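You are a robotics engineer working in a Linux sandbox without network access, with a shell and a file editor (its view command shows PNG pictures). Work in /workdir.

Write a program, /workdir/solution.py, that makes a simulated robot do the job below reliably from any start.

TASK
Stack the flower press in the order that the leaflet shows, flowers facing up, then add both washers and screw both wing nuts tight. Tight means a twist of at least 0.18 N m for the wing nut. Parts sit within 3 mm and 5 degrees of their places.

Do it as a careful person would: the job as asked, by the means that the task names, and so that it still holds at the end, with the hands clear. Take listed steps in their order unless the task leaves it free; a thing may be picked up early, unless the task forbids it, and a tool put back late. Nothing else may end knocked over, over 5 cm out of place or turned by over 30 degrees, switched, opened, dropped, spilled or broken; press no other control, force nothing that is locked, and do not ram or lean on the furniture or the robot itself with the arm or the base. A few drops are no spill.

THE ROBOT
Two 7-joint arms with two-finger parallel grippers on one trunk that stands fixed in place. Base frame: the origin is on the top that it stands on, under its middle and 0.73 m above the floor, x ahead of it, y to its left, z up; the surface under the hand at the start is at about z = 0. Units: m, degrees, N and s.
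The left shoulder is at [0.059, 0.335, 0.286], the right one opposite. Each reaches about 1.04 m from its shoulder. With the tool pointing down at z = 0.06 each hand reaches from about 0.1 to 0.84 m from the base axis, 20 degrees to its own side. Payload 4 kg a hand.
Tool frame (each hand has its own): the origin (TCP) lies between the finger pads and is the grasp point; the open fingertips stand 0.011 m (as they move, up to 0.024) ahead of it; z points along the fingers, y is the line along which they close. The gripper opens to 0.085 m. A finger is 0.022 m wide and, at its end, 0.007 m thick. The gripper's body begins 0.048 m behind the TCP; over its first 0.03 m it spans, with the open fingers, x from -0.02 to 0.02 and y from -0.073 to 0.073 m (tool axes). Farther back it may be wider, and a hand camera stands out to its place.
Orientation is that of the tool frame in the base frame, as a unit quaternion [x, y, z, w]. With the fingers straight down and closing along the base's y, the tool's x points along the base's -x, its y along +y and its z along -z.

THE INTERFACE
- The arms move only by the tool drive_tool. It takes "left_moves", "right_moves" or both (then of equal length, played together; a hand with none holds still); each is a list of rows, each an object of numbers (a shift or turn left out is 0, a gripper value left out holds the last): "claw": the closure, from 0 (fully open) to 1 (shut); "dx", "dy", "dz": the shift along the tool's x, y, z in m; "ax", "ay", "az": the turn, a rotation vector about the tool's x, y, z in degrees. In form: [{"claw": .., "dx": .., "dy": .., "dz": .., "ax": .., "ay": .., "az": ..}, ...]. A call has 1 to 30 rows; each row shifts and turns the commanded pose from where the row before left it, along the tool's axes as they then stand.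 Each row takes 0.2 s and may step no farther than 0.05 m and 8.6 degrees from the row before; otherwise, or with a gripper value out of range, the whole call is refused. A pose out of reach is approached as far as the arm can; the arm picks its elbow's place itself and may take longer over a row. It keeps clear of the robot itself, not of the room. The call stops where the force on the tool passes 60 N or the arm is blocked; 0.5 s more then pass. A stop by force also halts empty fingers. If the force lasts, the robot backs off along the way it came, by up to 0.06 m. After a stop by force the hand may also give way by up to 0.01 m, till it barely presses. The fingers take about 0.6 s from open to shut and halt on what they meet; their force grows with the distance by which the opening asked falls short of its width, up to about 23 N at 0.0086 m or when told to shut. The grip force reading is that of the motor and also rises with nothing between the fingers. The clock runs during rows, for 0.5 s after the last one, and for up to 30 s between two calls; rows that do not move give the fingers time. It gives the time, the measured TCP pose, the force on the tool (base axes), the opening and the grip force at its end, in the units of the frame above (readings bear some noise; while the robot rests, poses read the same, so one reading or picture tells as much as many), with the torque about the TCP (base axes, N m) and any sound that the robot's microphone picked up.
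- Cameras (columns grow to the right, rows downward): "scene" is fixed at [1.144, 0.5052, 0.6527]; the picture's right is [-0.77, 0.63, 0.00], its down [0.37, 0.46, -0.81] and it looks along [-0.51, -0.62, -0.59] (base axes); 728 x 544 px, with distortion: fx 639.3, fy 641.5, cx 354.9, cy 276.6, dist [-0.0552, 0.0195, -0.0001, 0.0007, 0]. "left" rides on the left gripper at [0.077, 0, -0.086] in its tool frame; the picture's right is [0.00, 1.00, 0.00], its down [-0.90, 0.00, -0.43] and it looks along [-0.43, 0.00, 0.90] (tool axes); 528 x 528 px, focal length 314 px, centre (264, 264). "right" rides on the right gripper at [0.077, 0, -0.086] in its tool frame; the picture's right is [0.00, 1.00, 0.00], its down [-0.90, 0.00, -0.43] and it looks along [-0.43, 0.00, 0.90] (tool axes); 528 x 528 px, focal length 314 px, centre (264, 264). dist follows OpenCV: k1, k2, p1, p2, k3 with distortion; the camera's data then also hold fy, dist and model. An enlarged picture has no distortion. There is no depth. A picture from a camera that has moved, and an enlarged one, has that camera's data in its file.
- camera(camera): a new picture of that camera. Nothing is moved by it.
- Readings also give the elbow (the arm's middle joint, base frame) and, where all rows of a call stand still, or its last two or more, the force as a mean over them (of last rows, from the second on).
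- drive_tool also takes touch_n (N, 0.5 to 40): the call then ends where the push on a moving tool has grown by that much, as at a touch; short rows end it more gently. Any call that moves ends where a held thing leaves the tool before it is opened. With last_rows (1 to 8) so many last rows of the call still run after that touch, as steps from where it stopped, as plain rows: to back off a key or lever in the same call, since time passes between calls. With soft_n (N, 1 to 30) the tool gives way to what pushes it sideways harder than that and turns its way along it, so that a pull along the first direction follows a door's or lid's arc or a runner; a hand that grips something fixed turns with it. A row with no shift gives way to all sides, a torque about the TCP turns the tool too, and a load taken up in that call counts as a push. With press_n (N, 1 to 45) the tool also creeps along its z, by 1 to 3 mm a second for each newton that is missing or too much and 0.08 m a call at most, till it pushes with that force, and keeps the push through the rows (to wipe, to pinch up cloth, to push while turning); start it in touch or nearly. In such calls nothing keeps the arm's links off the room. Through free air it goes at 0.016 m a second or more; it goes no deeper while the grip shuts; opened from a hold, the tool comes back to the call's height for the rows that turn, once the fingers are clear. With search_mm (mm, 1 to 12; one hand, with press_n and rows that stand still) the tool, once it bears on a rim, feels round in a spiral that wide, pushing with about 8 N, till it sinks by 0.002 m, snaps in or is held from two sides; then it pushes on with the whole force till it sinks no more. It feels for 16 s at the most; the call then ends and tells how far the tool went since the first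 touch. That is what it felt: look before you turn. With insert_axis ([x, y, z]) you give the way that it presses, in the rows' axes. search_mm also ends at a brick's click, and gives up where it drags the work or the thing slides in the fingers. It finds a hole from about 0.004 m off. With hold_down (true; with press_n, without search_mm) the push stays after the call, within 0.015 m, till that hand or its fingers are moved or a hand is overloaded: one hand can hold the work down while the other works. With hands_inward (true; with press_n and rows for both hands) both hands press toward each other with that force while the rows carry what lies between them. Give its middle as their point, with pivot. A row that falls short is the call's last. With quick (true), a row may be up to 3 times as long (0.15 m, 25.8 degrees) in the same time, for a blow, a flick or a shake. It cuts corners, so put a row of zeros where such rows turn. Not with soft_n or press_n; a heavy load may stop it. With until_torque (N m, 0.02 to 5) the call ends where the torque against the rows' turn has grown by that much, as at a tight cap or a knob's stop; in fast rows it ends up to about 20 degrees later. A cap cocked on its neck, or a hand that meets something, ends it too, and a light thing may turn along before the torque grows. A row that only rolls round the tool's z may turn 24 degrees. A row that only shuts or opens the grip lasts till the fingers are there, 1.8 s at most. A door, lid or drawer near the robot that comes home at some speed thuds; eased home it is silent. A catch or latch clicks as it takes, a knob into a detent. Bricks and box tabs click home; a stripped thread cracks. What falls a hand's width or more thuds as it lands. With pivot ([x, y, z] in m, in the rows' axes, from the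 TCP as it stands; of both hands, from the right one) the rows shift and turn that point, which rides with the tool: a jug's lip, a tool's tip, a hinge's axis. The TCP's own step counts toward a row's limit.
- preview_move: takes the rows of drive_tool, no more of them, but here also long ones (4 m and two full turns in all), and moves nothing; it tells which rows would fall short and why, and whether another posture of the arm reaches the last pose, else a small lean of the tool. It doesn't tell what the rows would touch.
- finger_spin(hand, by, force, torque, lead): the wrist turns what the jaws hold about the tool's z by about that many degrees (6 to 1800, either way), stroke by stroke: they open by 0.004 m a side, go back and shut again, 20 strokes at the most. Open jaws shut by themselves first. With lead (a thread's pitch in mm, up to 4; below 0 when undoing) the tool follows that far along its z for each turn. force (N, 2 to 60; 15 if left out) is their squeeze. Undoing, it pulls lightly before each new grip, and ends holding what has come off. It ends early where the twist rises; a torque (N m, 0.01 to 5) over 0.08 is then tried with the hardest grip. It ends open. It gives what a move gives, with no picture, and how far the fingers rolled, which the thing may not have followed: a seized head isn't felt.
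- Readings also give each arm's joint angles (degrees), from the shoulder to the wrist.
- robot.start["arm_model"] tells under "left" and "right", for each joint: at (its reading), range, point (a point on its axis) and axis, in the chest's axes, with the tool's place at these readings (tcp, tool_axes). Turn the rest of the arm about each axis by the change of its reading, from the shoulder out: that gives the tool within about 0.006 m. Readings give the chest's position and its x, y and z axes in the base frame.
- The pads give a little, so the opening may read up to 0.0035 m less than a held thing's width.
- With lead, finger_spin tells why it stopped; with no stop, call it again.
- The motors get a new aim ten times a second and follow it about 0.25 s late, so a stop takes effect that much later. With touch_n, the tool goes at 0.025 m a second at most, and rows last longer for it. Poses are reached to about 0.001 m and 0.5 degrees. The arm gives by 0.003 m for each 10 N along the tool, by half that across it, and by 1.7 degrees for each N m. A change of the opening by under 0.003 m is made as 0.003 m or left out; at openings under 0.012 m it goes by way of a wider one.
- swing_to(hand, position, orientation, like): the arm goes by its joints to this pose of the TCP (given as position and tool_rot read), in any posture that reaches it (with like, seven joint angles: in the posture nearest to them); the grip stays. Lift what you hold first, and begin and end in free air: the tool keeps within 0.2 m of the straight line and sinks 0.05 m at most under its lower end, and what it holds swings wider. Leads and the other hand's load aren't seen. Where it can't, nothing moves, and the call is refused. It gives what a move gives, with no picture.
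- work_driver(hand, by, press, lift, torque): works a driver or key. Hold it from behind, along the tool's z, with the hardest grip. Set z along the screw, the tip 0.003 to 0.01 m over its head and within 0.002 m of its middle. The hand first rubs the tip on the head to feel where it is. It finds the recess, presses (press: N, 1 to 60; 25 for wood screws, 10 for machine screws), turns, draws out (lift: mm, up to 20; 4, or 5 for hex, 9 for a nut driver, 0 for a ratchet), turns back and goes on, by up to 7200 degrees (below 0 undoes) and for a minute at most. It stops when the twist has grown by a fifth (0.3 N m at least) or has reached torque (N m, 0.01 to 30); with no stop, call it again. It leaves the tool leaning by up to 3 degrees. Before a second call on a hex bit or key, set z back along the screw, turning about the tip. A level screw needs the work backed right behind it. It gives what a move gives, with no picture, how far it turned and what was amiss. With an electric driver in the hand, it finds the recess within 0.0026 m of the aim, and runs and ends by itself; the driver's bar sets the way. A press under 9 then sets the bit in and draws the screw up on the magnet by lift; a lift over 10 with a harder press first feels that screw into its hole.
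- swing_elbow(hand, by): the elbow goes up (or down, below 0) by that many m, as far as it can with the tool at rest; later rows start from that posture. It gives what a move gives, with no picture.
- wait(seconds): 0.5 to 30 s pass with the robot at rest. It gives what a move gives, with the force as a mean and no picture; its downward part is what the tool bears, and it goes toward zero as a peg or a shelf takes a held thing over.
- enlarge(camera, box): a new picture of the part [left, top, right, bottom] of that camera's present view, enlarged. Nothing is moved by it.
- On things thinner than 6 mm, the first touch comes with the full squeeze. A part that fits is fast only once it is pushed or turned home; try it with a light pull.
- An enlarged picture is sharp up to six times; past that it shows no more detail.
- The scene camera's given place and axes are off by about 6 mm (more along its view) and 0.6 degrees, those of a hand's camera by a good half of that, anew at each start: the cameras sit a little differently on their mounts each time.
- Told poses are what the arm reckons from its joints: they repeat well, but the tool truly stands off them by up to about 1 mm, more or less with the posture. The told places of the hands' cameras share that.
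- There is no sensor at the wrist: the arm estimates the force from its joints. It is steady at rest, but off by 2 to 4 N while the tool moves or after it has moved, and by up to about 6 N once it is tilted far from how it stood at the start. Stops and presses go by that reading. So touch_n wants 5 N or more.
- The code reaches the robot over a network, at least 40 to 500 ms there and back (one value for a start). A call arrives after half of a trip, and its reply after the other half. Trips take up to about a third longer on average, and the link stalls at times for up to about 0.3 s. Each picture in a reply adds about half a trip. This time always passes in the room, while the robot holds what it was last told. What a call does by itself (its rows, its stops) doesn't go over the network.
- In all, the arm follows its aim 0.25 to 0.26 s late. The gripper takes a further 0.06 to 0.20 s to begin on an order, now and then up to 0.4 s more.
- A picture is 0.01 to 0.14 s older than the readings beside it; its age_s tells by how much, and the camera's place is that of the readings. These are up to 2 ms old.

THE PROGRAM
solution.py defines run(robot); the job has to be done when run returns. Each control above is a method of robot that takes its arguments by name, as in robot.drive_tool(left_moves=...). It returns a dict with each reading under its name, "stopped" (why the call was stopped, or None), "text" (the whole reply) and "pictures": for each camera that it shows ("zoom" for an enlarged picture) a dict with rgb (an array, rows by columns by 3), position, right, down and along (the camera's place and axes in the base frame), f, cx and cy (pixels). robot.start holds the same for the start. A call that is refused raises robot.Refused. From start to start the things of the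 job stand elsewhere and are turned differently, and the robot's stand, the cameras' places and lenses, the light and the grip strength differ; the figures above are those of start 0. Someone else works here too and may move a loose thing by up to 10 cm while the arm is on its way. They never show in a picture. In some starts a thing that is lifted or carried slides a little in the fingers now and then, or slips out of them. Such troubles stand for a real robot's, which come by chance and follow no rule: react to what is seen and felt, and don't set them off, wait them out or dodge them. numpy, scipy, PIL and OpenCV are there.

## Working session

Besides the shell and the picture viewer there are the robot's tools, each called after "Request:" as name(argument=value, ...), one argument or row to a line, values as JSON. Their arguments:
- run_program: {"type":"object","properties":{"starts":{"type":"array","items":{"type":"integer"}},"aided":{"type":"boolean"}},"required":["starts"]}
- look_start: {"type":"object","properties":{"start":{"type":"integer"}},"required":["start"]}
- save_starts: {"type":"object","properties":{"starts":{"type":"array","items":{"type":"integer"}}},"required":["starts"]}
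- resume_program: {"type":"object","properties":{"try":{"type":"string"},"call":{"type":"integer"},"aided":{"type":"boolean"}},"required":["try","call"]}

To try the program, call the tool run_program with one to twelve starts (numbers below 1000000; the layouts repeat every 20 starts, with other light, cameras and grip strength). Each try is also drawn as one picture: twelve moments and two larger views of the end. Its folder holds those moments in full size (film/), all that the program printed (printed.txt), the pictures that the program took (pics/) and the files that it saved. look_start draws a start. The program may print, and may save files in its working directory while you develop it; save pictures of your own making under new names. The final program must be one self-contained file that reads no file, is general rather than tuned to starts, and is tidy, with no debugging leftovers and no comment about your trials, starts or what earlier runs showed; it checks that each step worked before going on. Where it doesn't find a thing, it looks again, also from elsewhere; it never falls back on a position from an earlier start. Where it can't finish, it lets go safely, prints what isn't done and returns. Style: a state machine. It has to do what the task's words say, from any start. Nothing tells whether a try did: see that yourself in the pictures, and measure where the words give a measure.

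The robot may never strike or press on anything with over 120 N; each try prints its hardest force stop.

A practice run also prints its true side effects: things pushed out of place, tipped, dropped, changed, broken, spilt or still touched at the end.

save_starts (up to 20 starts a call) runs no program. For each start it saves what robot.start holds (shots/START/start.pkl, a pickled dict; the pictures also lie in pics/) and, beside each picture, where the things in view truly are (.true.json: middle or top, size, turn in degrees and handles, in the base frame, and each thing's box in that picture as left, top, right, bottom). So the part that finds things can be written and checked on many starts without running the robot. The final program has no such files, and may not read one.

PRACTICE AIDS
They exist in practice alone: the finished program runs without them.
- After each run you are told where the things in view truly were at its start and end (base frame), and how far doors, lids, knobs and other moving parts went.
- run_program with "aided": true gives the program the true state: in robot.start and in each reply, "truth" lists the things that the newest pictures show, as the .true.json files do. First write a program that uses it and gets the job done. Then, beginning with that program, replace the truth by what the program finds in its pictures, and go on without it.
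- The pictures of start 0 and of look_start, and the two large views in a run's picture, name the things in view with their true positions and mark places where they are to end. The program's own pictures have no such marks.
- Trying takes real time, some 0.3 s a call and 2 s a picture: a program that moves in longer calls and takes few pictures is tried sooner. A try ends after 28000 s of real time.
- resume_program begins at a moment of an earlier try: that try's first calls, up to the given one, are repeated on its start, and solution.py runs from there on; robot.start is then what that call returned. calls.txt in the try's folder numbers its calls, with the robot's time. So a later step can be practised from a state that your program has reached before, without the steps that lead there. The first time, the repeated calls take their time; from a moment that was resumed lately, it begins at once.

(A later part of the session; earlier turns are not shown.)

Request:
run_program(
  starts=[1],
  aided=true,
)

```text
start 1: the program ran to its end; ended at 1017 s after 627 calls; force stops 0; side effects: none; picture: runs/022_start1/film.png
truly, at the start (base frame, m): press base middle [0.548, 0.053, 0.041], turned 135.0 degrees; cardboard spacer middle [0.829, -0.048, 0.017], turned 133.0 degrees; fern blotter middle [0.387, 0.274, 0.016], turned 136.0 degrees; cardboard spacer middle [0.327, 0.214, 0.017], turned 134.0 degrees; poppy blotter middle [0.769, -0.108, 0.016], turned 133.0 degrees; cardboard spacer middle [0.709, -0.168, 0.017], turned 136.0 degrees; marigold blotter middle [0.267, 0.154, 0.016], turned 134.0 degrees; cardboard spacer middle [0.447, 0.334, 0.017], turned 133.0 degrees; lavender blotter middle [0.649, -0.228, 0.016],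 turned 136.0 degrees; cardboard spacer middle [0.638, 0.143, 0.017], turned 134.0 degrees; press lid middle [0.46, -0.015, 0.021], turned 134.0 degrees; washer middle [0.686, 0.0, 0.016], turned 135.0 degrees; washer middle [0.495, 0.191, 0.016], turned 135.0 degrees; wing nut middle [0.579, -0.119, 0.015], turned 120.0 degrees; wing nut middle [0.432, 0.098, 0.015], turned 96.0 degrees; flower press leaflet middle [0.314, -0.117, 0.133], turned 133.0 degrees
truly, at the end (base frame, m): press base middle [0.517, 0.043, 0.041], turned 104.0 degrees; cardboard spacer middle [0.517, 0.044, 0.05], turned 104.0 degrees; fern blotter middle [0.517, 0.044, 0.027], turned 104.0 degrees; cardboard spacer middle [0.516, 0.044, 0.03], turned 104.0 degrees; poppy blotter middle [0.517, 0.044, 0.034], turned 104.0 degrees; cardboard spacer middle [0.517, 0.043, 0.037], turned 104.0 degrees; marigold blotter middle [0.517, 0.043, 0.04], turned 104.0 degrees; cardboard spacer middle [0.516, 0.044, 0.043], turned 104.0 degrees; lavender blotter middle [0.516, 0.044, 0.047], turned 104.0 degrees; cardboard spacer middle [0.517, 0.043, 0.024], turned 104.0 degrees; press lid middle [0.516, 0.044, 0.058], turned 104.0 degrees; washer middle [0.533, -0.021, 0.064], turned 102.0 degrees; wing nut middle [0.546, -0.079, 0.017], turned 132.0 degrees; wing nut middle [0.501, 0.107, 0.074], turned 157.0 degrees
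lan left [  0.543  -0.094   0.116 176.448   0.   ] 1.38
> lift_nut ('nut', -1) t 937.7 n 589 cpu 55
     grasp l p [543.3 -94.1  34.5] [176.3   0.2] err [ 0.2  0.4 -0.3] F [1.7, 0.8, 0.9] w 0.0136  
> start_nut ('nut', -1) t 940.7 n 591 cpu 55
     plan left [  0.6    -0.013   0.125 100.      0.   ] 0.693
Setback: the bolt is not in sight.
> recover ('nut', -1) t 949.5 n 594 cpu 55
> start_nut ('nut', -1) t 949.5 n 594 cpu 55
     plan left [0.567 0.014 0.125 0.    0.   ] 0.91
Setback: the bolt is not in sight.
> recover ('nut', -1) t 953.5 n 596 cpu 55
> start_nut ('nut', -1) t 953.5 n 596 cpu 55
     plan left [  0.6    -0.013   0.125 100.      0.   ] 0.734
Setback: the bolt is not in sight.
> recover ('nut', -1) t 957.6 n 598 cpu 55
> put_down ('nut', -1) t 957.6 n 598 cpu 55
     plan left [  0.543  -0.074   0.116 -93.67    0.233] 0.734
     stop l p [543.4 -74.3  34.1] [-93.4   0.2] err [ 0.3 -0.   2.6] F [2.3, -1.0, 0.0] w 0.0136 stopped in row 1 (left hand): the force on the tool changed by as much as was asked; the c 
     put down l p [543.4 -74.3  34.1] [-93.4   0.2] err [0. 0. 0.] F [2.3, -1.0, 0.0] w 0.0136 stopped in row 1 (left hand): the force on the tool changed by as much as was asked; the c 
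> take_nut ('nut', -1) t 969.7 n 603 cpu 55
     plan right [  0.543  -0.074   0.116 -93.552   0.   ] 2.117
     stock nut 543,-75,17.0 y88 t0 s0.66
     nut [ 0.544 -0.076  0.02 ] 86.769 1.069 -0.019 0.915
     plan right [  0.544  -0.076   0.116 266.769   0.   ] 1.873
> lift_nut ('nut', -1) t 989.8 n 613 cpu 57
     grasp r p [543.7 -76.4  35. ] [-93.3   0. ] err [ 1.1 -1.6 -0.4] F [-0.3, -0.3, 1.1] w 0.0136  
> start_nut ('nut', -1) t 993.1 n 615 cpu 57
     plan right [  0.623   0.015   0.124 180.      0.   ] 0.663
Setback: the bolt is not in sight.
> recover ('nut', -1) t 1001.4 n 618 cpu 57
> start_nut ('nut', -1) t 1001.4 n 618 cpu 57
     plan right [  0.623   0.015   0.124 180.      0.   ] 1.635
Setback: the bolt is not in sight.
> finish ('nut', -1) t 1003.0 n 620 cpu 57
     plan right [  0.544  -0.076   0.116 131.676   0.005] 0.831
     stop r p [544.9 -77.9  34.8] [131.8   0. ] err [ 0.9 -1.8  2.8] F [1.0, -2.7, 0.0] w 0.0136 stopped in row 1 (right hand): the force on the tool changed by as much as was asked; the  
     put down r p [544.9 -77.9  34.8] [131.8   0. ] err [0. 0. 0.] F [1.0, -2.7, 0.0] w 0.0136 stopped in row 1 (right hand): the force on the tool changed by as much as was asked; the  
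Not done: tighten nut 2, tighten nut 1
```

```bash
cd /workdir && cut -c1-260 runs/022_start1/printed.txt | head -230
```

```text
> find_workplace  t 0 n 0 cpu 0
> read_leaflet  t 12.4 n 5 cpu 2
     plan right [ 0.346 -0.098  0.382 43.25   0.   ] 0.698
     leaflet [-11.347  -3.032 -13.63 ] [ 0.379 -0.056 -0.002] 133.201 1.0
     board [0.55  0.05  0.008] 136.0 ['spacer', 'fern', 'spacer', 'poppy', 'spacer', 'marigold', 'spacer', 'lavender', 'spacer', 'lid']
> locate_press ('spacer', 0) t 17.2 n 7 cpu 2
     plan right [ 0.55   0.05   0.258 46.     0.   ] 0.699
     press [0.542 0.048 0.017] 134.929
     stock spacer 633,138,13.9 y134 t1 s1.96 | lid 455,-20,22.8 y134 t0 s1.83 | spacer 701,-164,27.3 y137 t5 s1.64
> calibrate ('spacer', 0) t 20.1 n 9 cpu 4
Setback: the bolts are not in sight.
> recover ('spacer', 0) t 25.6 n 13 cpu 5
> locate_press ('spacer', 0) t 28.0 n 14 cpu 5
     plan right [ 0.542  0.048  0.258 46.     0.   ] 0.653
     press [0.542 0.048 0.017] 135.08
     stock spacer 633,138,14.0 y134 t1 s1.97 | lid 455,-19,22.9 y135 t0 s1.86
> calibrate ('spacer', 0) t 31.1 n 16 cpu 10
     bolts [1.474 8.738] 128.68 134.904
     bolts [-0.192 -8.132] 127.838 134.917
     bolts [ 8.171 -0.867] 128.606 134.927
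     bolts [1.551 5.819] 128.725 134.997
     calibrated right [ 0.593 -3.003 -7.325] [ 0.282 -0.042 -0.024] 0.103 8 [0.548 0.053] 134.927
> calibrate ('spacer', 0) t 52.2 n 32 cpu 10
     bolts [2.541 2.158] 133.54 134.784
     bolts [-0.084 -3.924] 134.076 134.673
     bolts [-4.61  -0.603] 133.597 134.718
     bolts [-0.647  5.118] 134.049 134.67
     calibrated left [-3.192 -0.928  2.423] [-0.221 -0.029 -0.037] 0.205 8 [0.548 0.053] 134.733
> take_plate ('spacer', 0) t 77.6 n 49 cpu 10
     plan left [  0.633   0.138   0.116 313.968   0.   ] 0.72
     stock spacer 638,143,18.8 y134 t1 s1.98
     grip [  0.638   0.143   0.03  313.763   0.   ] 5 0.0
     grasp l p [637.9 143.5  30.4] [-46.2  -0.1] err [0.1 0.1 0.4] F [1.6, -0.3, -0.4] w 0.0547  
> thread_plate ('spacer', 0) t 91.8 n 55 cpu 13
     plan left [  0.565   0.135   0.174 -45.189   0.255] 0.742
     bolts [-0.452  0.286] 132.052 134.769
     in hand [ 0.2 -0.4  0.2] [0.1 0.  0. ] 0.974
     entered [-0.   0.1  0.1] [-0.5  0.  -0. ] 1.0
     down l p [547.   52.7  42.4] [-45.3   0.1] err [-0.1 -0.3 -0.3] F [1.1, 0.0, 0.4] w 0.0547  
> check_stack ('spacer', 0) t 107.0 n 70 cpu 14
     top spacer spacer 0.0 [-0.4  0.4 -0.3] [ 0.6 -0.4 -0.1] 0.931
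     STEP DONE 1 job71.pkl
> search ('fern', 0) t 107.0 n 71 cpu 14
     plan left [   0.392    0.203    0.258 -134.       0.   ] 0.678
     stock marigold 267,156,17.9 y134 t0 s2.10 | fern 388,275,18.2 y137 t1 s2.10 | spacer 327,215,19.3 y134 t1 s1.99 | spacer 448,335,19.8 y133 t1 s1.70 | lid 457,-11,24.1 y134 t1 s1.53
> take_plate ('fern', 0) t 110.5 n 73 cpu 15
     plan right [  0.39    0.273   0.116 136.623  10.   ] 0.452
     stock fern 387,274,17.5 y136 t0 s2.04 | spacer 448,334,18.6 y133 t1 s1.64 | spacer 310,233,23.7 y134 t3 s1.36
     grip [  0.39    0.271   0.031 136.467  10.   ] 3 0.0
     grasp r p [390.  271.3  31.3] [136.3  10.1] err [ 0.1  0.1 -0.1] F [-1.5, -2.8, 0.5] w 0.0547  
> thread_plate ('fern', 0) t 134.6 n 81 cpu 16
     plan right [  0.541  -0.04    0.164 134.591  10.404] 0.7
     bolts [ 0.747 -0.964] 131.851 134.917
     in hand [-0.6 -0.2 -0.2] [ 0.3 -0.5 -0.1] 1.0
     entered [ 0.  -0.1 -0.1] [ 0.9 -0.2  0. ] 1.0
     down r p [549.4  51.   47.6] [134.8   9.8] err [-0.6  0.6 -0.3] F [-2.5, -0.9, -2.1] w 0.0547  
> check_stack ('fern', 0) t 150.8 n 94 cpu 17
     top fern fern 0.0 [ 1.2  0.2 -0. ] [ 0.2 -0.1 -0.1] 0.979
     STEP DONE 2 job95.pkl
> take_plate ('spacer', 0) t 150.8 n 95 cpu 17
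     plan right [  0.311   0.234   0.116 134.153   0.   ] 0.7
     stock spacer 328,213,18.3 y134 t1 s1.92
> take_plate ('spacer', 0) t 153.8 n 97 cpu 18
     plan right [  0.328   0.213   0.116 133.871   0.   ] 0.7
     stock spacer 327,214,18.4 y134 t0 s2.02 | marigold 267,153,17.2 y134 t1 s1.78
     grip [  0.327   0.213   0.029 133.931   0.   ] 3 0.0
     grasp r p [326.9 213.7  29.2] [133.9  -0.1] err [-0.5  0.2 -0.3] F [-1.0, -0.8, 0.4] w 0.0547  
> thread_plate ('spacer', 0) t 165.5 n 103 cpu 19
     plan right [  0.531  -0.029   0.174 134.935   0.295] 0.7
     bolts [-0.039  0.463] 131.701 134.9
     in hand [-0.4  0.2 -2.4] [-0.6 -0.3 -0.1] 0.921
     entered [-0.3 -0.1 -0.1] [ 1.1 -0.3  0. ] 0.96
     down r p [547.9  53.4  48.7] [135.   0.] err [ 0.3 -0.1 -0.4] F [1.2, -1.9, -2.4] w 0.0547  
> check_stack ('spacer', 0) t 184.2 n 118 cpu 19
     top spacer spacer 0.0 [ 0.7 -0.  -0.3] [-0.2  0.5 -0. ] 0.931
     STEP DONE 3 job119.pkl
> search ('poppy', 0) t 184.2 n 119 cpu 19
     plan right [ 0.672 -0.14   0.253 46.    12.   ] 0.558
     stock poppy 769,-108,17.8 y133 t0 s1.98 | spacer 709,-168,18.0 y137 t1 s1.95 | lavender 649,-228,18.5 y136 t2 s1.94 | spacer 829,-48,19.2 y133 t1 s1.83 | lid 460,-14,27.6 y134 t1 s1.60
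> take_plate ('poppy', 0) t 188.4 n 121 cpu 21
     plan right [  0.763  -0.101   0.116 312.942  28.   ] -0.138
     stock poppy 769,-108,17.0 y133 t0 s1.86
     grip [  0.763  -0.102   0.032 312.999  28.   ] 4 0.0
     grasp r p [ 762.6 -101.5   32.2] [-46.9  27.9] err [-0.2  0.1  0.6] F [1.5, -2.8, 0.0] w 0.0547  
> thread_plate ('poppy', 0) t 203.0 n 127 cpu 22
     plan right [  0.437   0.065   0.141 -44.996  28.021] 0.7
     bolts [-0.164 -0.083] 132.233 134.996
     in hand [ 1.7  0.1 -0.4] [-0.2  0.3  0. ] 1.0
     entered [-0.1 -0.   0.1] [ 0.3  0.3 -0. ] 0.985
     down r p [542.4  58.4  55.3] [-45.2  27.8] err [-0.1  0.2  0.2] F [-0.9, -1.5, -1.3] w 0.0547  
> check_stack ('poppy', 0) t 219.7 n 140 cpu 22
     top poppy poppy 0.0 [-0.2  0.1 -0. ] [-0.6  0.  -0.2] 0.952
     STEP DONE 4 job141.pkl
> take_plate ('spacer', 0) t 219.7 n 141 cpu 22
     plan right [  0.709  -0.168   0.116 316.613   0.   ] 0.7
     stock spacer 709,-168,18.6 y136 t1 s2.02 | lavender 649,-228,17.3 y136 t0 s1.80
     grip [  0.709  -0.168   0.03  316.383   0.   ] 4 0.0
     grasp r p [ 708.7 -167.7   29.3] [-43.7   0. ] err [-0.   0.5 -0.4] F [-2.6, -0.4, 0.3] w 0.0547  
> thread_plate ('spacer', 0) t 232.0 n 147 cpu 24
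     plan right [  0.466   0.035   0.174 -45.075   0.153] 0.7
     bolts [0.24  0.093] 132.123 135.025
     in hand [ 0.7 -0.4  0.1] [0.  0.  0.1] 0.986
     entered [0.1 0.  0.2] [ 0.1  0.1 -0. ] 1.0
     down r p [548.5  52.4  55. ] [-44.9   0.1] err [ 0.1 -0.2 -0.6] F [-1.2, -1.2, -0.9] w 0.0547  
> check_stack ('spacer', 0) t 246.9 n 161 cpu 24
     top spacer spacer 0.0 [-0.8 -0.4 -0.6] [-0.2 -0.  -0. ] 0.931
     STEP DONE 5 job162.pkl
> take_plate ('marigold', 0) t 246.9 n 162 cpu 24
     plan right [  0.267   0.153   0.116 313.887   0.   ] 0.582
     stock marigold 267,153,17.4 y134 t0 s2.14
     grip [  0.267   0.153   0.03  313.886   0.   ] 4 0.0
     grasp r p [267.4 153.4  29.7] [-46.2  -0.3] err [ 0.3 -0.1 -0.3] F [0.5, -0.7, -1.2] w 0.0547  
> thread_plate ('marigold', 0) t 257.9 n 168 cpu 25
     plan right [  0.467   0.035   0.174 -45.017  -0.252] 0.7
     bolts [ 0.184 -0.269] 132.013 135.01
     in hand [ 0.9 -0.2  0.2] [ 0.2 -0.   0. ] 1.0
     entered [-0.1 -0.   0.1] [ 0.3 -0.1  0. ] 0.96
     down r p [549.4  52.   59.5] [-45.   -0.2] err [ 0.2  0.3 -0.1] F [0.9, -2.5, 0.6] w 0.0547  
> check_stack ('marigold', 0) t 271.4 n 181 cpu 25
     top marigold marigold 0.0 [-1.2 -0.1 -0.4] [-0.1  0.2 -0.1] 0.972
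     STEP DONE 6 job182.pkl
> take_plate ('spacer', 0) t 271.4 n 182 cpu 25
     plan left [  0.448   0.334   0.116 312.961   0.   ] 0.496
     stock spacer 446,334,18.9 y133 t1 s1.90
     grip [  0.446   0.334   0.03  312.716   0.   ] 4 0.0
     grasp l p [447.  334.5  30.3] [-47.2   0.2] err [0.7 0.6 0.3] F [1.3, 0.5, -0.1] w 0.0547  
> thread_plate ('spacer', 0) t 288.8 n 189 cpu 27
     plan left [  0.565   0.135   0.173 -44.885   0.712] 0.699
     bolts [-0.879  0.546] 132.116 134.864
     in hand [-0.  -1.3  0.2] [ 0.5  0.3 -0. ] 1.0
     entered [0.  0.1 0.1] [-0.5 -0.1  0. ] 1.0
     down l p [546.6  52.9  61.8] [-44.8   0.5] err [-0.5 -0.1 -0.4] F [1.7, 0.3, 0.0] w 0.0547  
> check_stack ('spacer', 0) t 302.2 n 202 cpu 27
     top spacer spacer 0.0 [ 0.2  0.4 -0.1] [-0.2 -0.   0.3] 0.917
     STEP DONE 7 job203.pkl
> take_plate ('lavender', 0) t 302.2 n 203 cpu 27
     plan right [  0.649  -0.228   0.116 316.192   0.   ] 0.623
     stock lavender 649,-228,17.4 y136 t0 s2.11
     grip [  0.649  -0.228   0.03  316.399   0.   ] 4 0.0
     grasp r p [ 649.  -228.    29.9] [-43.4  -0.1] err [ 0.2  0.5 -0.1] F [-0.2, -2.3, 0.6] w 0.0547  
> thread_plate ('lavender', 0) t 318.5 n 210 cpu 28
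     plan right [  0.466   0.035   0.174 -44.968  -0.168] 0.7
     bolts [ 0.852 -0.523] 132.111 135.208
     in hand [ 0.6 -0.5  0.1] [-0.1 -0.1  0.1] 1.0
     entered [0.2 0.1 0. ] [-0.5  0.1 -0. ] 0.974
     down r p [548.3  52.6  65.4] [-44.7   0. ] err [-0.3  0.4 -0.7] F [1.1, -2.9, -0.8] w 0.0547  
> check_stack ('lavender', 0) t 334.7 n 224 cpu 28
     top lavender lavender 0.0 [ 0.1  0.1 -0.2] [-0.2  0.3  0.1] 0.944
     STEP DONE 8 job225.pkl
> take_plate ('spacer', 0) t 334.7 n 225 cpu 28
     plan left [  0.821  -0.04    0.116 312.949  36.   ] -1.639
     stock spacer 828,-47,18.4 y133 t1 s1.74
     grip [  0.82   -0.039   0.031 312.624  36.   ] 5 0.0
     grasp l p [821.  -39.   31.3] [-47.4  36.2] err [ 0.6 -0.2  0.2] F [2.1, 0.1, 0.5] w 0.0547  
> put_down ('spacer', 0) t 359.7 n 233 cpu 31
     plan left [  0.641  -0.22    0.116 -43.645  36.329] -0.067
     put down l p [ 641.3 -220.4   29.8] [-43.8  36.4] err [ 0.2 -0.   1. ] F [1.5, -1.2, 3.8] w 0.0547  
> take_plate ('spacer', 0) t 370.2 n 238 cpu 32
     plan right [  0.649  -0.228   0.116 316.399   0.   ] 0.623
     stock spacer 650,-228,18.4 y136 t0 s1.98
     grip [  0.65   -0.228   0.03  316.285   0.   ] 4 0.0
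     grasp r p [ 650.  -228.4   30.1] [-43.7  -0. ] err [-0.1 -0.2  0.6] F [-0.3, -1.8, -0.5] w 0.0547  
> thread_plate ('spacer', 0) t 391.7 n 246 cpu 33
     plan right [  0.467   0.035   0.174 -44.765   0.206] 0.7
     bolts [0.223 0.004] 132.264 135.151
     in hand [0.6 0.1 0.4] [-0.2  0.2 -0. ] 1.0
     entered [0.2 0.  0.2] [0.4 0.  0. ] 0.972
     down r p [548.5  52.   68.6] [-44.8   0.3] err [-0.5 -0.1 -0. ] F [1.3, -3.1, 0.7] w 0.0547  
> check_stack ('spacer', 0) t 407.1 n 261 cpu 34
     top spacer spacer 0.0 [-0.6  0.3 -0.8] [-0.4 -0.2 -0. ] 0.951
     STEP DONE 9 job262.pkl
> take_plate ('lid', 0) t 407.1 n 262 cpu 34
     plan right [  0.46   -0.014   0.116 314.252   0.   ] 0.7
     stock lid 460,-15,26.6 y134 t0 s1.95
     grip [  0.46   -0.015   0.037 314.391   0.   ] 3 0.0
     grasp r p [460.3 -15.8  37. ] [-45.8  -0.1] err [ 0.1 -0.4  0.3] F [-1.2, -2.1, 1.2] w 0.0552  
> thread_plate ('lid', 0) t 419.2 n 268 cpu 35
     plan right [  0.467   0.035   0.174 -45.035  -0.147] 0.7
     bolts [-0.162 -0.172] 132.041 135.17
     in hand [0.7 0.4 0.2] [-0.1  0.3 -0. ] 0.959
     entered [ 0.3 -0.  -0.1] [-0.1 -0.1 -0.1] 0.986
     down r p [548.8  51.6  75.8] [-44.8  -0.4] err [-0.3 -0.2 -0.3] F [1.7, -1.2, -2.2] w 0.0552  
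> check_stack ('lid', 0) t 435.0 n 283 cpu 35
     top lid lid 0.0 [-0.3  0.3 -1.3] [-0.8 -0.1 -0.1] 0.944
     STEP DONE 10 job284.pkl
> search ('washer', 1) t 435.0 n 284 cpu 35
     plan right [ 0.55   0.05   0.258 46.     0.   ] 0.677
     stock washer 495,191,15.0 y0 t0 s0.89 | washer 687,-0,15.0 y0 t0 s0.86
> take_washer ('washer', 1) t 438.5 n 286 cpu 35
     plan right [ 0.495  0.191  0.116 40.     0.   ] 1.468
     stock washer 494,190,15.0 y0 t0 s0.82
     washer [0.494 0.19  0.015] 0.958 [0.495 0.191 0.017] 0.241 0.989
     plan right [ 0.495  0.191  0.116 50.     0.   ] 1.506
     grasp r p [494.  190.3  35.9] [50.2  0.2] err [-0.8 -0.   0.5] F [-2.5, -3.2, 1.0] w 0.0179  
> thread_washer ('washer', 1) t 452.5 n 297 cpu 36
     plan right [ 0.483  0.077  0.116 50.158  0.055] 0.7
     bolt [ 0.082 -0.143]
     in hand [-0.9  0.5 -0.2] [0.3 0.2 0. ] 0.917
     in hand [0.8 0.  2.7] [-0.1 -1.9  0. ] 1.0
Setback: the washer did not go over the bolt.
> recover ('washer', 1) t 460.0 n 304 cpu 36
> thread_washer ('washer', 1) t 462.3 n 305 cpu 36
     plan right [  0.499   0.127   0.116 275.158   0.464] 0.738
     bolt [-0.441  0.35 ]
     in hand [-1.1 -0.1 -1.4] [-0.3  1.2  0. ] 1.0
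     in hand [0.5 0.  0.6] [-0.  -0.6  0. ] 0.857
> check_washer ('washer', 1) t 477.2 n 316 cpu 36
     bolt [ 0.023 -0.005]
     washer on the lid [ 0.466 -0.138] 1.191
     STEP DONE 11 job317.pkl
> take_washer ('washer', -1) t 477.2 n 317 cpu 36
     plan right [ 0.683 -0.003  0.116 40.    10.   ] 1.298
     stock washer 685,-1,15.0 y0 t0 s0.83
     washer [ 0.685 -0.001  0.015] 0.973 [ 0.686 -0.     0.017] 0.169 1.0
     plan right [ 0.683 -0.004  0.116 50.    10.   ] 1.348
     grasp r p [682.8  -4.   34.5] [49.9 10. ] err [ 0.1 -0.2 -0.3] F [-1.2, -2.5, -1.1] w 0.0179  
> thread_washer ('washer', -1) t 495.2 n 328 cpu 36
     plan right [ 0.574 -0.019  0.116 49.868 10.019] 0.7
     bolt [ 0.353 -0.376]
     in hand [-0.2 -0.3  1.3] [ 0.5 -1.4 -0. ] 0.967
     in hand [-0.9 -0.  -1.7] [ 0.1  4.5 -0. ] 0.933
> check_washer ('washer', -1) t 508.9 n 340 cpu 37
     bolt [-0.183 -0.217]
     washer on the lid [-0.516  0.119] 1.116
     STEP DONE 12 job341.pkl
> search ('nut', 1) t 508.9 n 341 cpu 37
     plan right [ 0.392  0.203  0.258 46.     0.   ] 0.699
     stock nut 432,100,14.7 y90 t90 s0.68
> take_nut ('nut', 1) t 511.6 n 343 cpu 37
     plan right [0.427 0.1   0.116 0.    0.   ] 1.371
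```

View /workdir/runs/022_start1/film.png

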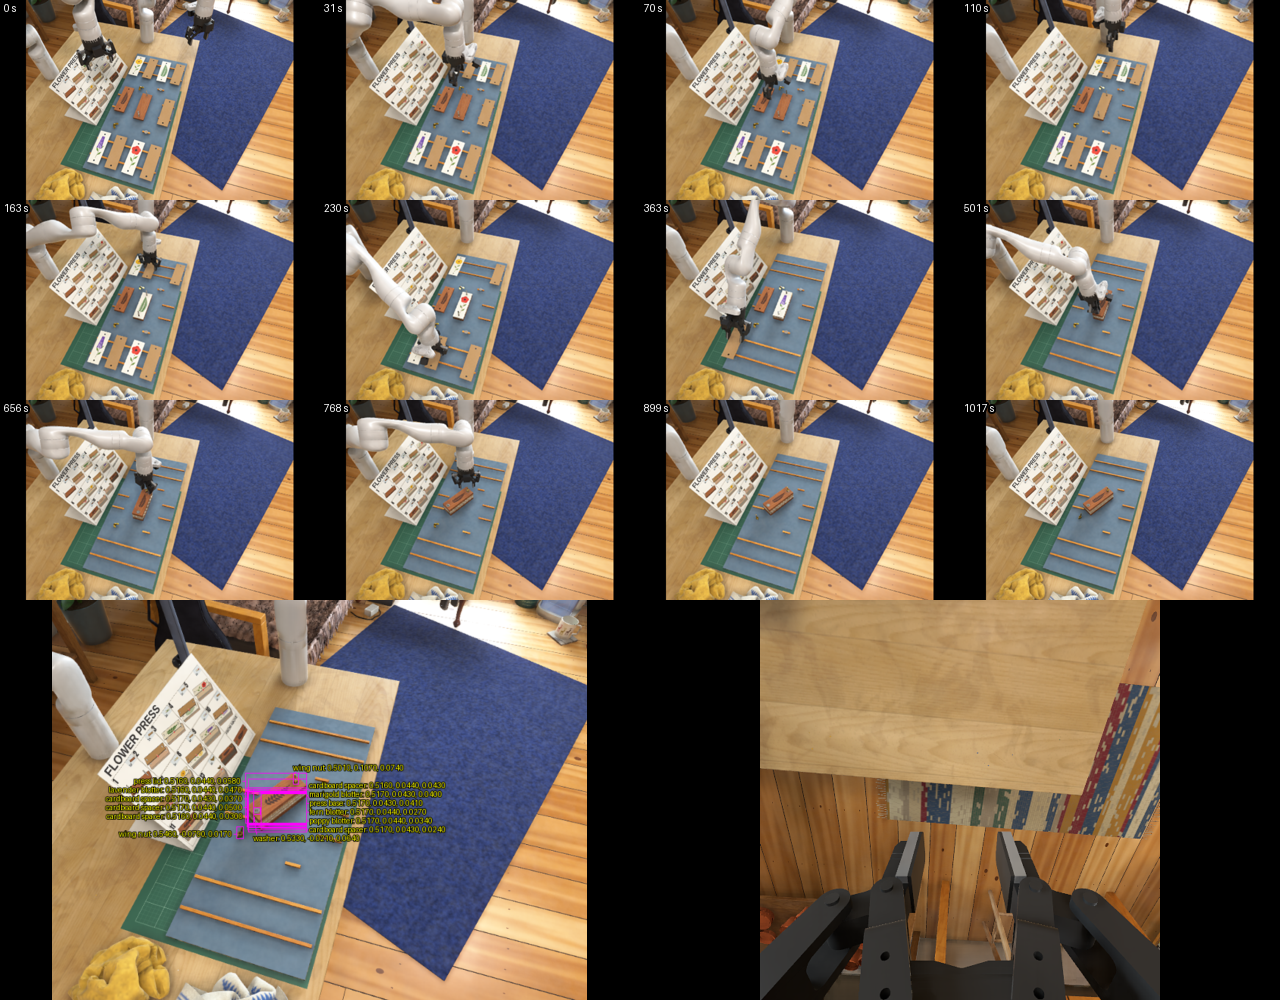

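```bash
cd /workdir && cut -c1-230 runs/022_start1/printed.txt | sed -n 231,420p
```

```text
     stock nut 433,100,15.2 y90 t119 s0.73
     nut [0.431 0.1   0.014] 95.502 88.09 -0.369 0.941
     plan right [0.426 0.099 0.116 6.261 0.   ] 1.427
> stand_nut ('nut', 1) t 522.8 n 350 cpu 38
     wedged r p [425.6  98.4  36.6] [6. 0.] err [ 0.   0.  -0.2] F [-0.8, -3.3, -0.6] w 0.0028  
> take_nut ('nut', 1) t 532.9 n 356 cpu 38
     plan right [0.426 0.099 0.116 6.261 0.   ] 1.428
     stock nut 406,96,17.0 y8 t0 s0.49
     nut [0.406 0.096 0.017] 6.799 0.848 0.015 0.896
     plan right [0.406 0.096 0.116 6.799 0.   ] 1.191
> lift_nut ('nut', 1) t 542.7 n 363 cpu 40
     grasp r p [406.5  96.   35. ] [6.8 0. ] err [-0.1 -0.1 -0.1] F [0.2, -2.4, 1.8] w 0.0136  
> start_nut ('nut', 1) t 546.7 n 365 cpu 40
     plan right [ 0.502  0.071  0.127 90.     0.   ] 0.679
     bolt [0.226 0.071]
     in hand [-1.3 -0.1  0.1] [0.7 1.  0.1] 0.982
     stop r p [501.6 100.3  98.3] [89.8 -0. ] err [ 0.  -0.2  5.5] F [-0.7, -3.3, 0.7] w 0.0136 stopped in row 1 (right hand): the force on the tool changed by as much as was asked; the  
     nut on the bolt [-0.212  0.553 -2.7  ]
     started r p [501.4  98.6  97.5] [-89.8  -0.2] err [0.2 0.7 3.2] F [-1.3, -1.5, 5.1] w 0.0136  
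> screw_nut ('nut', 1) t 567.7 n 375 cpu 40
     nut on bolt [-0.281  0.029  4.971] 88.549 0.281
     plan right [ 0.501  0.099  0.122 88.549  0.   ] 0.7
     stroke [501.3  98.9  88.5] az -91 Fz 6 Tz -0.06 w 12.4 [([0.548, 0.053, 0.041], 135.0), ([0.501, 0.1, 0.08], 110.0)] 
     stroke [501.5  99.7  90.7] az -91 Fz 8 Tz -0.01 w 12.4 [([0.549, 0.053, 0.041], 135.0), ([0.502, 0.1, 0.079], -69.0)] 
     stroke [501.9  99.7  91.5] az -91 Fz 13 Tz -0.14 w 12.4 [([0.549, 0.053, 0.041], 135.0), ([0.502, 0.1, 0.079], 111.0)] 
     stroke [501.8 100.4  91. ] az -91 Fz 10 Tz 0.25 w 12.4 [([0.549, 0.053, 0.041], 135.0), ([0.502, 0.1, 0.078], -68.0)] 
> screw_nut ('nut', 1) t 608.0 n 390 cpu 40
     nut on bolt [0.144 0.36  3.032] 111.327 0.919
     plan right [  0.501   0.099   0.122 111.327   0.   ] 0.694
     stroke [501.5 100.3  88.6] az -69 Fz 8 Tz -0.09 w 12.4 [([0.548, 0.054, 0.041], 135.0), ([0.502, 0.101, 0.078], 134.0)] 
     stroke [501.3 101.   90.7] az -68 Fz 10 Tz 0.03 w 12.4 [([0.548, 0.054, 0.041], 135.0), ([0.502, 0.101, 0.077], -46.0)] 
     stroke [501.3 100.5  90.6] az -68 Fz 11 Tz 0.00 w 12.4 [([0.548, 0.054, 0.041], 135.0), ([0.502, 0.1, 0.077], 134.0)] 
     [501.8 100.5  89. ] az 89 Fz 29 Tz -0.13 w 12.4 [([0.549, 0.054, 0.041], 135.0), ([0.502, 0.101, 0.077], 112.0)] 
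     [501.8 100.8  89.1] az 67 Fz 28 Tz 0.04 w 12.4 [([0.548, 0.054, 0.041], 134.0), ([0.502, 0.101, 0.076], 89.0)] 
     [502.  101.2  89.1] az 44 Fz 30 Tz 0.10 w 12.4 [([0.548, 0.054, 0.041], 134.0), ([0.502, 0.102, 0.076], 67.0)] 
     [502.5 101.6  89.1] az 21 Fz 27 Tz 0.07 w 12.4 [([0.548, 0.054, 0.041], 134.0), ([0.502, 0.102, 0.076], 44.0)] 
     [502.7 101.6  89.1] az -1 Fz 28 Tz 0.06 w 12.4 [([0.548, 0.055, 0.041], 134.0), ([0.503, 0.102, 0.076], 22.0)] 
     [503.  101.6  89.1] az -23 Fz 28 Tz 0.00 w 12.4 [([0.548, 0.055, 0.041], 134.0), ([0.503, 0.102, 0.076], 0.0)] 
     [503.  101.5  89.1] az -46 Fz 30 Tz -0.14 w 12.4 [([0.549, 0.055, 0.041], 134.0), ([0.503, 0.102, 0.076], -23.0)] 
     [503.  101.5  89.2] az -68 Fz 30 Tz -0.07 w 12.4 [([0.549, 0.055, 0.041], 134.0), ([0.503, 0.102, 0.076], -46.0)] 
     stroke [503.  101.5  89.2] az -68 Fz 30 Tz -0.07 w 12.4 [([0.549, 0.055, 0.041], 134.0), ([0.503, 0.102, 0.076], -46.0)] 
> screw_nut ('nut', 1) t 657.4 n 415 cpu 41
     nut on bolt [0.783 1.011 1.238] 133.972 1.054
     plan right [  0.502   0.1     0.122 133.972   0.   ] 0.694
     [502.7 100.9  89.1] az 112 Fz 28 Tz -0.05 w 13.6 [([0.547, 0.055, 0.041], 134.0), ([0.502, 0.103, 0.076], -64.0)] 
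     [502.3 102.   89.1] az 89 Fz 25 Tz -0.09 w 13.1 [([0.548, 0.055, 0.041], 133.0), ([0.502, 0.104, 0.076], -76.0)] 
     [502.1 102.5  89.1] az 66 Fz 24 Tz 0.03 w 12.9 [([0.548, 0.055, 0.041], 133.0), ([0.503, 0.104, 0.076], -92.0)] 
     [502.2 103.1  89.3] az 44 Fz 26 Tz -0.11 w 12.4 [([0.548, 0.056, 0.041], 133.0), ([0.503, 0.104, 0.076], -113.0)] 
     [502.6 103.6  89.3] az 22 Fz 23 Tz 0.00 w 12.4 [([0.548, 0.056, 0.041], 133.0), ([0.503, 0.104, 0.076], -135.0)] 
     [503.1 103.8  89. ] az -1 Fz 31 Tz 0.04 w 12.4 [([0.548, 0.056, 0.041], 133.0), ([0.503, 0.104, 0.076], -158.0)] 
     [503.2 103.7  89.2] az -23 Fz 29 Tz 0.20 w 12.4 [([0.548, 0.056, 0.041], 133.0), ([0.503, 0.104, 0.076], 180.0)] 
     [503.3 103.6  89.1] az -46 Fz 28 Tz -0.05 w 12.4 [([0.548, 0.056, 0.041], 133.0), ([0.503, 0.104, 0.076], 157.0)] 
     stroke [503.3 103.6  89.1] az -46 Fz 28 Tz -0.05 w 12.4 [([0.548, 0.056, 0.041], 133.0), ([0.503, 0.104, 0.076], 157.0)] 
     [503.  101.4  89.4] az 112 Fz 27 Tz -0.02 w 12.9 [([0.547, 0.054, 0.041], 133.0), ([0.503, 0.103, 0.076], 133.0)] 
     [502.7 101.6  89.1] az 89 Fz 26 Tz 0.07 w 12.9 [([0.547, 0.054, 0.041], 132.0), ([0.503, 0.103, 0.076], 111.0)] 
     [502.7 102.7  89.1] az 67 Fz 28 Tz -0.07 w 12.4 [([0.547, 0.055, 0.041], 132.0), ([0.503, 0.104, 0.076], 89.0)] 
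     [502.7 103.1  89.1] az 44 Fz 25 Tz -0.14 w 12.4 [([0.547, 0.055, 0.041], 132.0), ([0.503, 0.104, 0.075], 67.0)] 
     [503.  103.2  89.1] az 22 Fz 25 Tz 0.03 w 12.4 [([0.547, 0.055, 0.041], 132.0), ([0.503, 0.104, 0.075], 45.0)] 
     [503.2 103.4  89.1] az -1 Fz 25 Tz -0.11 w 12.4 [([0.547, 0.055, 0.041], 132.0), ([0.503, 0.104, 0.075], 22.0)] 
     [503.4 103.4  89.1] az -23 Fz 26 Tz 0.19 w 12.4 [([0.547, 0.055, 0.041], 132.0), ([0.503, 0.104, 0.075], 0.0)] 
     [503.5 103.3  89.1] az -45 Fz 26 Tz -0.11 w 12.4 [([0.547, 0.055, 0.041], 132.0), ([0.503, 0.104, 0.075], -23.0)] 
     stroke [503.5 103.3  89.1] az -45 Fz 26 Tz -0.11 w 12.4 [([0.547, 0.055, 0.041], 132.0), ([0.503, 0.104, 0.075], -23.0)] 
     [503.2 101.7  89.4] az 112 Fz 26 Tz 0.08 w 12.9 [([0.547, 0.054, 0.041], 132.0), ([0.503, 0.103, 0.075], -47.0)] 
     [502.9 101.9  89.4] az 89 Fz 25 Tz -0.05 w 12.4 [([0.547, 0.054, 0.041], 132.0), ([0.503, 0.103, 0.075], -69.0)] 
     [502.9 102.1  89.2] az 67 Fz 25 Tz 0.13 w 12.4 [([0.547, 0.054, 0.041], 132.0), ([0.503, 0.104, 0.075], -91.0)] 
     [502.6 102.8  89.1] az 44 Fz 25 Tz 0.05 w 12.4 [([0.547, 0.054, 0.041], 132.0), ([0.503, 0.104, 0.075], -113.0)] 
     [502.9 103.3  89.2] az 22 Fz 24 Tz -0.04 w 12.4 [([0.548, 0.055, 0.041], 132.0), ([0.504, 0.104, 0.075], -135.0)] 
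     [503.5 103.8  89.2] az -1 Fz 28 Tz -0.03 w 12.4 [([0.548, 0.055, 0.041], 132.0), ([0.504, 0.104, 0.075], -158.0)] 
     [503.8 103.9  89.2] az -23 Fz 27 Tz -0.20 w 12.4 [([0.548, 0.055, 0.041], 132.0), ([0.504, 0.104, 0.075], 180.0)] 
     [503.9 103.9  89.2] az -46 Fz 28 Tz 0.08 w 12.4 [([0.548, 0.055, 0.041], 131.0), ([0.504, 0.104, 0.075], 157.0)] 
     stroke [503.9 103.9  89.2] az -46 Fz 28 Tz 0.08 w 12.4 [([0.548, 0.055, 0.041], 131.0), ([0.504, 0.104, 0.075], 157.0)] 
     [502.4 101.1  89.3] az 112 Fz 24 Tz 0.08 w 12.4 [([0.546, 0.053, 0.041], 132.0), ([0.502, 0.102, 0.075], 134.0)] 
     [502.6 101.5  89.1] az 89 Fz 28 Tz -0.09 w 12.4 [([0.546, 0.053, 0.041], 131.0), ([0.503, 0.103, 0.075], 111.0)] 
     [502.4 102.1  88.8] az 67 Fz 29 Tz 0.04 w 12.4 [([0.546, 0.053, 0.041], 131.0), ([0.503, 0.103, 0.075], 89.0)] 
     [502.6 102.6  88.9] az 44 Fz 29 Tz 0.07 w 12.4 [([0.546, 0.053, 0.041], 131.0), ([0.503, 0.103, 0.074], 67.0)] 
     [502.8 103.2  89. ] az 22 Fz 25 Tz -0.20 w 12.4 [([0.546, 0.053, 0.041], 131.0), ([0.503, 0.104, 0.074], 45.0)] 
     [503.2 103.4  88.9] az -1 Fz 28 Tz -0.01 w 12.9 [([0.546, 0.053, 0.041], 131.0), ([0.503, 0.104, 0.074], 23.0)] 
     [503.5 103.3  89.1] az -23 Fz 28 Tz 0.06 w 12.9 [([0.546, 0.053, 0.041], 130.0), ([0.504, 0.104, 0.074], 0.0)] 
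     [503.7 103.3  89.1] az -46 Fz 27 Tz -0.05 w 12.9 [([0.546, 0.054, 0.041], 130.0), ([0.504, 0.104, 0.074], -22.0)] 
     stroke [503.7 103.3  89.1] az -46 Fz 27 Tz -0.05 w 12.9 [([0.546, 0.054, 0.041], 130.0), ([0.504, 0.104, 0.074], -22.0)] 
> screw_nut ('nut', 1) t 733.9 n 469 cpu 42
     nut on bolt [0.699 2.238 0.152] 157.986 0.98
     plan right [  0.503   0.102   0.122 157.986   0.   ] 0.694
     [504.9 101.   88.9] az 136 Fz 24 Tz 0.19 w 12.9 [([0.545, 0.053, 0.041], 130.0), ([0.503, 0.103, 0.074], -25.0)] 
     [502.9 102.6  88.8] az 114 Fz 24 Tz 0.09 w 12.9 [([0.538, 0.051, 0.041], 123.0), ([0.502, 0.106, 0.074], -46.0)] 
     [501.3 104.2  88.8] az 91 Fz 25 Tz 0.16 w 12.9 [([0.533, 0.05, 0.041], 119.0), ([0.501, 0.107, 0.074], -69.0)] 
     [500.8 105.2  88.7] az 68 Fz 23 Tz 0.09 w 12.9 [([0.532, 0.05, 0.041], 118.0), ([0.502, 0.108, 0.074], -90.0)] 
     [500.8 106.5  88.8] az 46 Fz 28 Tz 0.00 w 12.9 [([0.532, 0.05, 0.041], 117.0), ([0.502, 0.109, 0.074], -112.0)] 
     [501.5 107.9  88.3] az 24 Fz 25 Tz 0.09 w 12.9 [([0.532, 0.05, 0.041], 117.0), ([0.502, 0.109, 0.074], -133.0)] 
     [502.  108.3  88.3] az 1 Fz 27 Tz -0.02 w 12.9 [([0.532, 0.05, 0.041], 117.0), ([0.502, 0.109, 0.074], -155.0)] 
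     [502.3 108.4  88.4] az -21 Fz 26 Tz 0.22 w 12.9 [([0.533, 0.05, 0.041], 117.0), ([0.503, 0.109, 0.074], -177.0)] 
     stroke [502.3 108.4  88.4] az -21 Fz 26 Tz 0.22 w 12.9 [([0.533, 0.05, 0.041], 117.0), ([0.503, 0.109, 0.074], -177.0)] 
     [503.  104.8  88.2] az 136 Fz 21 Tz 0.29 w 13.1 [([0.524, 0.043, 0.041], 109.0), ([0.503, 0.105, 0.074], 162.0)] 
     [505.2 105.   87. ] az 114 Fz 23 Tz 0.26 w 21.2 [([0.519, 0.043, 0.041], 104.0), ([0.503, 0.107, 0.074], 156.0)] 
     stroke [503.8 105.9  88.3] az 135 Fz 26 Tz -0.06 w 12.9 [([0.519, 0.043, 0.041], 104.0), ([0.503, 0.107, 0.074], 157.0)] 
> check_nut ('nut', 1) t 765.9 n 493 cpu 43
Setback: the nut is not down on its washer.
> recover ('nut', 1) t 765.9 n 494 cpu 43
> revisit_press ('nut', 1) t 768.1 n 495 cpu 43
     plan left [ 0.503  0.102  0.122 40.     0.   ] 0.845
> screw_nut ('nut', 1) t 776.9 n 497 cpu 43
     nut on bolt [-1.227  4.527 -0.634] 157.511 1.922
     plan left [  0.502   0.107   0.122 337.511   0.   ] 0.262
     [503.3 106.2  88.2] az -45 Fz 29 Tz 0.13 w 12.4 [([0.519, 0.042, 0.041], 104.0), ([0.504, 0.106, 0.074], 157.0)] 
     [504.8 105.4  86.6] az -66 Fz 24 Tz 0.73 w 21.6 [([0.519, 0.042, 0.041], 104.0), ([0.504, 0.106, 0.074], 156.0)] 
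     stroke [504.3 105.   88. ] az -45 Fz 29 Tz 0.20 w 12.9 [([0.519, 0.042, 0.041], 104.0), ([0.504, 0.106, 0.074], 157.0)] 
> check_nut ('nut', 1) t 792.8 n 507 cpu 44
     nut on bolt [-0.477  0.755  0.359] 156.807 0.68
     STEP DONE 13 job508.pkl
> search ('nut', -1) t 792.8 n 508 cpu 45
     plan right [ 0.672 -0.14   0.253 46.    12.   ] 0.519
     stock nut 579,-116,15.2 y122 t119 s0.67
> take_nut ('nut', -1) t 801.5 n 511 cpu 46
     plan right [ 0.574 -0.119  0.116 32.     0.   ] 1.365
     stock nut 579,-118,15.2 y122 t119 s0.78
     nut [ 0.577 -0.117  0.013] 119.427 87.686 -0.348 0.914
     plan right [ 0.573 -0.12   0.116 30.288  0.   ] 1.476
> stand_nut ('nut', -1) t 812.8 n 518 cpu 47
     wedged r p [ 573.  -119.9   37.3] [30.1  0. ] err [0.2 0.2 0.3] F [0.8, -3.2, 1.5] w 0.0129  
> take_nut ('nut', -1) t 821.6 n 524 cpu 47
     plan right [ 0.573 -0.12   0.116 30.288  0.   ] 1.477
     stock nut 563,-126,17.0 y40 t0 s0.49
     nut [ 0.564 -0.126  0.017] 41.95 0.899 0.014 0.804
     plan right [ 0.564 -0.126  0.116 41.95   0.   ] 1.183
> lift_nut ('nut', -1) t 832.9 n 533 cpu 48
     grasp r p [ 563.4 -125.5   35. ] [42.1  0. ] err [-0.2  0.5 -0.2] F [-1.1, -1.1, 0.7] w 0.0136  
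> start_nut ('nut', -1) t 836.2 n 535 cpu 48
     plan right [ 0.589 -0.013  0.127 80.     0.   ] 0.691
Setback: the bolt is not in sight.
> recover ('nut', -1) t 838.0 n 537 cpu 49
> start_nut ('nut', -1) t 838.0 n 537 cpu 49
     plan right [ 0.589 -0.013  0.127 80.     0.   ] 0.594
Setback: the bolt is not in sight.
> recover ('nut', -1) t 839.5 n 539 cpu 49
> start_nut ('nut', -1) t 839.5 n 539 cpu 49
     plan right [ 0.589 -0.013  0.127 80.     0.   ] 0.521
Setback: the bolt is not in sight.
> recover ('nut', -1) t 841.0 n 541 cpu 49
> put_down ('nut', -1) t 841.0 n 541 cpu 49
     plan right [  0.543  -0.076   0.116 132.092   0.041] 0.797
     stop r p [543.7 -75.9  34.5] [131.8   0. ] err [0.4 0.4 2.5] F [1.4, -3.4, -2.0] w 0.0136 stopped in row 1 (right hand): the force on the tool changed by as much as was asked; the  
     put down r p [543.7 -75.9  34.5] [131.8   0. ] err [0. 0. 0.] F [1.4, -3.4, -2.0] w 0.0136 stopped in row 1 (right hand): the force on the tool changed by as much as was asked; the  
> take_nut ('nut', -1) t 849.5 n 546 cpu 49
     plan right [  0.544  -0.076   0.116 131.95    0.   ] 2.084
     stock nut 545,-77,17.0 y136 t0 s0.60
     nut [ 0.543 -0.075  0.02 ] 132.372 1.287 0.022 0.925
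     plan right [  0.543  -0.075   0.116 132.372   0.   ] 1.683
> lift_nut ('nut', -1) t 858.5 n 553 cpu 50
     grasp r p [543.1 -74.9  35.4] [132.4   0.1] err [-0.3  0.3  0.3] F [-0.9, -1.0, 0.9] w 0.0136  
> start_nut ('nut', -1) t 862.5 n 555 cpu 50
     plan right [  0.619   0.001   0.125 150.      0.   ] 1.112
Setback: the bolt is not in sight.
> recover ('nut', -1) t 864.2 n 557 cpu 50
> start_nut ('nut', -1) t 864.2 n 557 cpu 50
     plan right [  0.6    -0.013   0.125 100.      0.   ] 1.183
Setback: the bolt is not in sight.
> recover ('nut', -1) t 867.7 n 559 cpu 50
> start_nut ('nut', -1) t 867.7 n 559 cpu 50
     plan right [  0.6    -0.013   0.125 100.      0.   ] 0.872
Setback: the bolt is not in sight.
> recover ('nut', -1) t 869.3 n 561 cpu 50
> put_down ('nut', -1) t 869.3 n 561 cpu 50
     plan right [  0.543  -0.095   0.116 177.354   0.105] 0.479
     stop r p [542.  -94.5  35.5] [177.3   0. ] err [-0.9  0.6  3.1] F [-0.5, -2.3, -0.4] w 0.0136 stopped in row 1 (right hand): the force on the tool changed by as much as was asked; the  
     put down r p [542.  -94.5  35.5] [177.3   0. ] err [0. 0. 0.] F [-0.5, -2.3, -0.4] w 0.0136 stopped in row 1 (right hand): the force on the tool changed by as much as was asked; the  
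> take_nut ('nut', -1) t 878.5 n 566 cpu 50
     plan left [  0.543  -0.095   0.116 177.372   0.   ] 1.82
     stock 
> search ('nut', -1) t 891.3 n 570 cpu 51
     plan left [   0.543   -0.095    0.258 -134.       0.   ] 0.607
     stock nut 543,-93,17.0 y48 t0 s0.47
> take_nut ('nut', -1) t 893.8 n 572 cpu 51
     plan right [  0.543  -0.093   0.116 138.      0.   ] -0.084
     stock nut 544,-95,17.0 y176 t0 s0.48
     nut [ 0.542 -0.094  0.02 ] 176.564 2.107 0.028 0.96
     plan left [  0.542  -0.094   0.116 176.564   0.   ] 1.29
> take_nut ('nut', -1) t 907.3 n 577 cpu 53
     plan left [  0.542  -0.094   0.116 176.564   0.   ] 1.29
     stock 
> search ('nut', -1) t 919.6 n 580 cpu 53
     plan left [   0.542   -0.094    0.258 -134.       0.   ] 0.655
     stock nut 543,-93,17.0 y48 t0 s0.45
> take_nut ('nut', -1) t 922.9 n 582 cpu 53
     plan left [  0.543  -0.093   0.116 318.      0.   ] -0.1
     stock nut 542,-94,17.0 y176 t0 s0.51
     nut [ 0.543 -0.094  0.019] 176.448 0.921 -0.01 0.98
     plan left [  0.543  -0.094   0.116 176.448   0.   ] 1.38
> lift_nut ('nut', -1) t 937.7 n 589 cpu 55
     grasp l p [543.3 -94.1  34.5] [176.3   0.2] err [ 0.2  0.4 -0.3] F [1.7, 0.8, 0.9] w 0.0136  
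> start_nut ('nut', -1) t 940.7 n 591 cpu 55
```

```bash
cd /workdir && ls runs/022_start1/pics | grep png | tr '\n' ' ' | fold -w 200 | tail -22; sed -n '295,318p;565,590p' runs/022_start1/calls.txt | cut -c1-150
```

```text
000_left.png 000_right.png 000_scene.png 007_scene.png 009_right.png 012_right.png 015_right.png 016_zoom.png 017_zoom.png 021_right.png 024_right.png 025_zoom.png 026_zoom.png 028_right.png 029_zoom.
png 031_zoom.png 033_right.png 034_zoom.png 035_zoom.png 038_right.png 039_zoom.png 040_zoom.png 044_left.png 045_zoom.png 047_zoom.png 049_left.png 050_zoom.png 051_zoom.png 054_left.png 055_zoom.png
 056_zoom.png 059_left.png 060_zoom.png 061_zoom.png 063_left.png 071_left.png 072_zoom.png 073_zoom.png 074_zoom.png 082_left.png 087_left.png 090_left.png 095_right.png 103_right.png 104_zoom.png 10
5_zoom.png 106_zoom.png 112_right.png 116_right.png 119_right.png 121_right.png 128_right.png 129_zoom.png 130_zoom.png 131_zoom.png 139_right.png 144_right.png 146_right.png 149_right.png 156_right.p
ng 157_zoom.png 158_zoom.png 159_zoom.png 164_right.png 169_right.png 171_right.png 178_right.png 179_zoom.png 180_zoom.png 181_zoom.png 187_right.png 192_right.png 194_right.png 201_right.png 202_zoo
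m.png 203_zoom.png 204_zoom.png 209_right.png 213_right.png 217_left.png 224_left.png 225_zoom.png 226_zoom.png 227_zoom.png 232_left.png 237_left.png 240_right.png 247_right.png 248_zoom.png 249_zoom
.png 250_zoom.png 256_right.png 260_right.png 265_left.png 280_right.png 286_right.png 287_zoom.png 288_zoom.png 289_zoom.png 296_right.png 301_right.png 303_right.png 309_right.png 310_zoom.png 311_z
oom.png 312_zoom.png 320_right.png 324_right.png 326_right.png 328_right.png 329_zoom.png 340_zoom.png 345_zoom.png 348_zoom.png 354_zoom.png 359_zoom.png 361_right.png 362_zoom.png 372_zoom.png 380_z
oom.png 384_zoom.png 386_right.png 388_right.png 389_zoom.png 402_right.png 403_zoom.png 411_zoom.png 412_zoom.png 421_zoom.png 437_zoom.png 464_zoom.png 520_zoom.png 544_zoom.png 549_zoom.png 559_zoo
m.png 562_right.png 564_right.png 565_zoom.png 578_right.png 579_zoom.png 589_zoom.png 591_zoom.png 593_zoom.png 600_right.png 601_zoom.png 610_zoom.png 612_zoom.png 614_zoom.png 623_left.png 625_left
.png 630_right.png 631_zoom.png 634_left.png 636_left.png 638_left.png 639_zoom.png 649_zoom.png 651_zoom.png 653_zoom.png 661_right.png 662_zoom.png 674_zoom.png 676_zoom.png 295 449.1 s drive_tool
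296 450.5 s drive_tool
297 452.5 s drive_tool
298 454.7 s drive_tool
299 455.0 s enlarge
300 456.9 s drive_tool
301 458.0 s drive_tool
302 459.0 s drive_tool
303 460.0 s drive_tool
304 460.4 s enlarge
305 462.3 s drive_tool
306 466.5 s drive_tool
307 466.8 s enlarge
308 468.8 s drive_tool
309 469.9 s drive_tool
310 470.9 s drive_tool
311 472.1 s drive_tool
312 473.1 s drive_tool
313 473.4 s enlarge
314 475.0 s drive_tool
315 476.0 s drive_tool
316 477.2 s drive_tool
317 477.5 s enlarge
318 482.6 s drive_tool
565 877.1 s drive_tool
566 878.5 s drive_tool
567 883.2 s drive_tool
568 890.3 s drive_tool
569 891.3 s drive_tool
570 891.6 s camera
571 893.8 s drive_tool
572 894.1 s camera
573 898.9 s drive_tool
574 902.5 s swing_to
575 907.3 s drive_tool
576 907.6 s camera
577 908.4 s enlarge
578 914.4 s drive_tool
579 919.6 s drive_tool
580 919.9 s camera
581 922.9 s drive_tool
582 923.3 s camera
583 927.2 s drive_tool
584 927.6 s camera
585 928.4 s enlarge
586 934.0 s drive_tool
587 935.2 s drive_tool
588 936.1 s drive_tool
589 937.7 s drive_tool
590 939.0 s drive_tool
```

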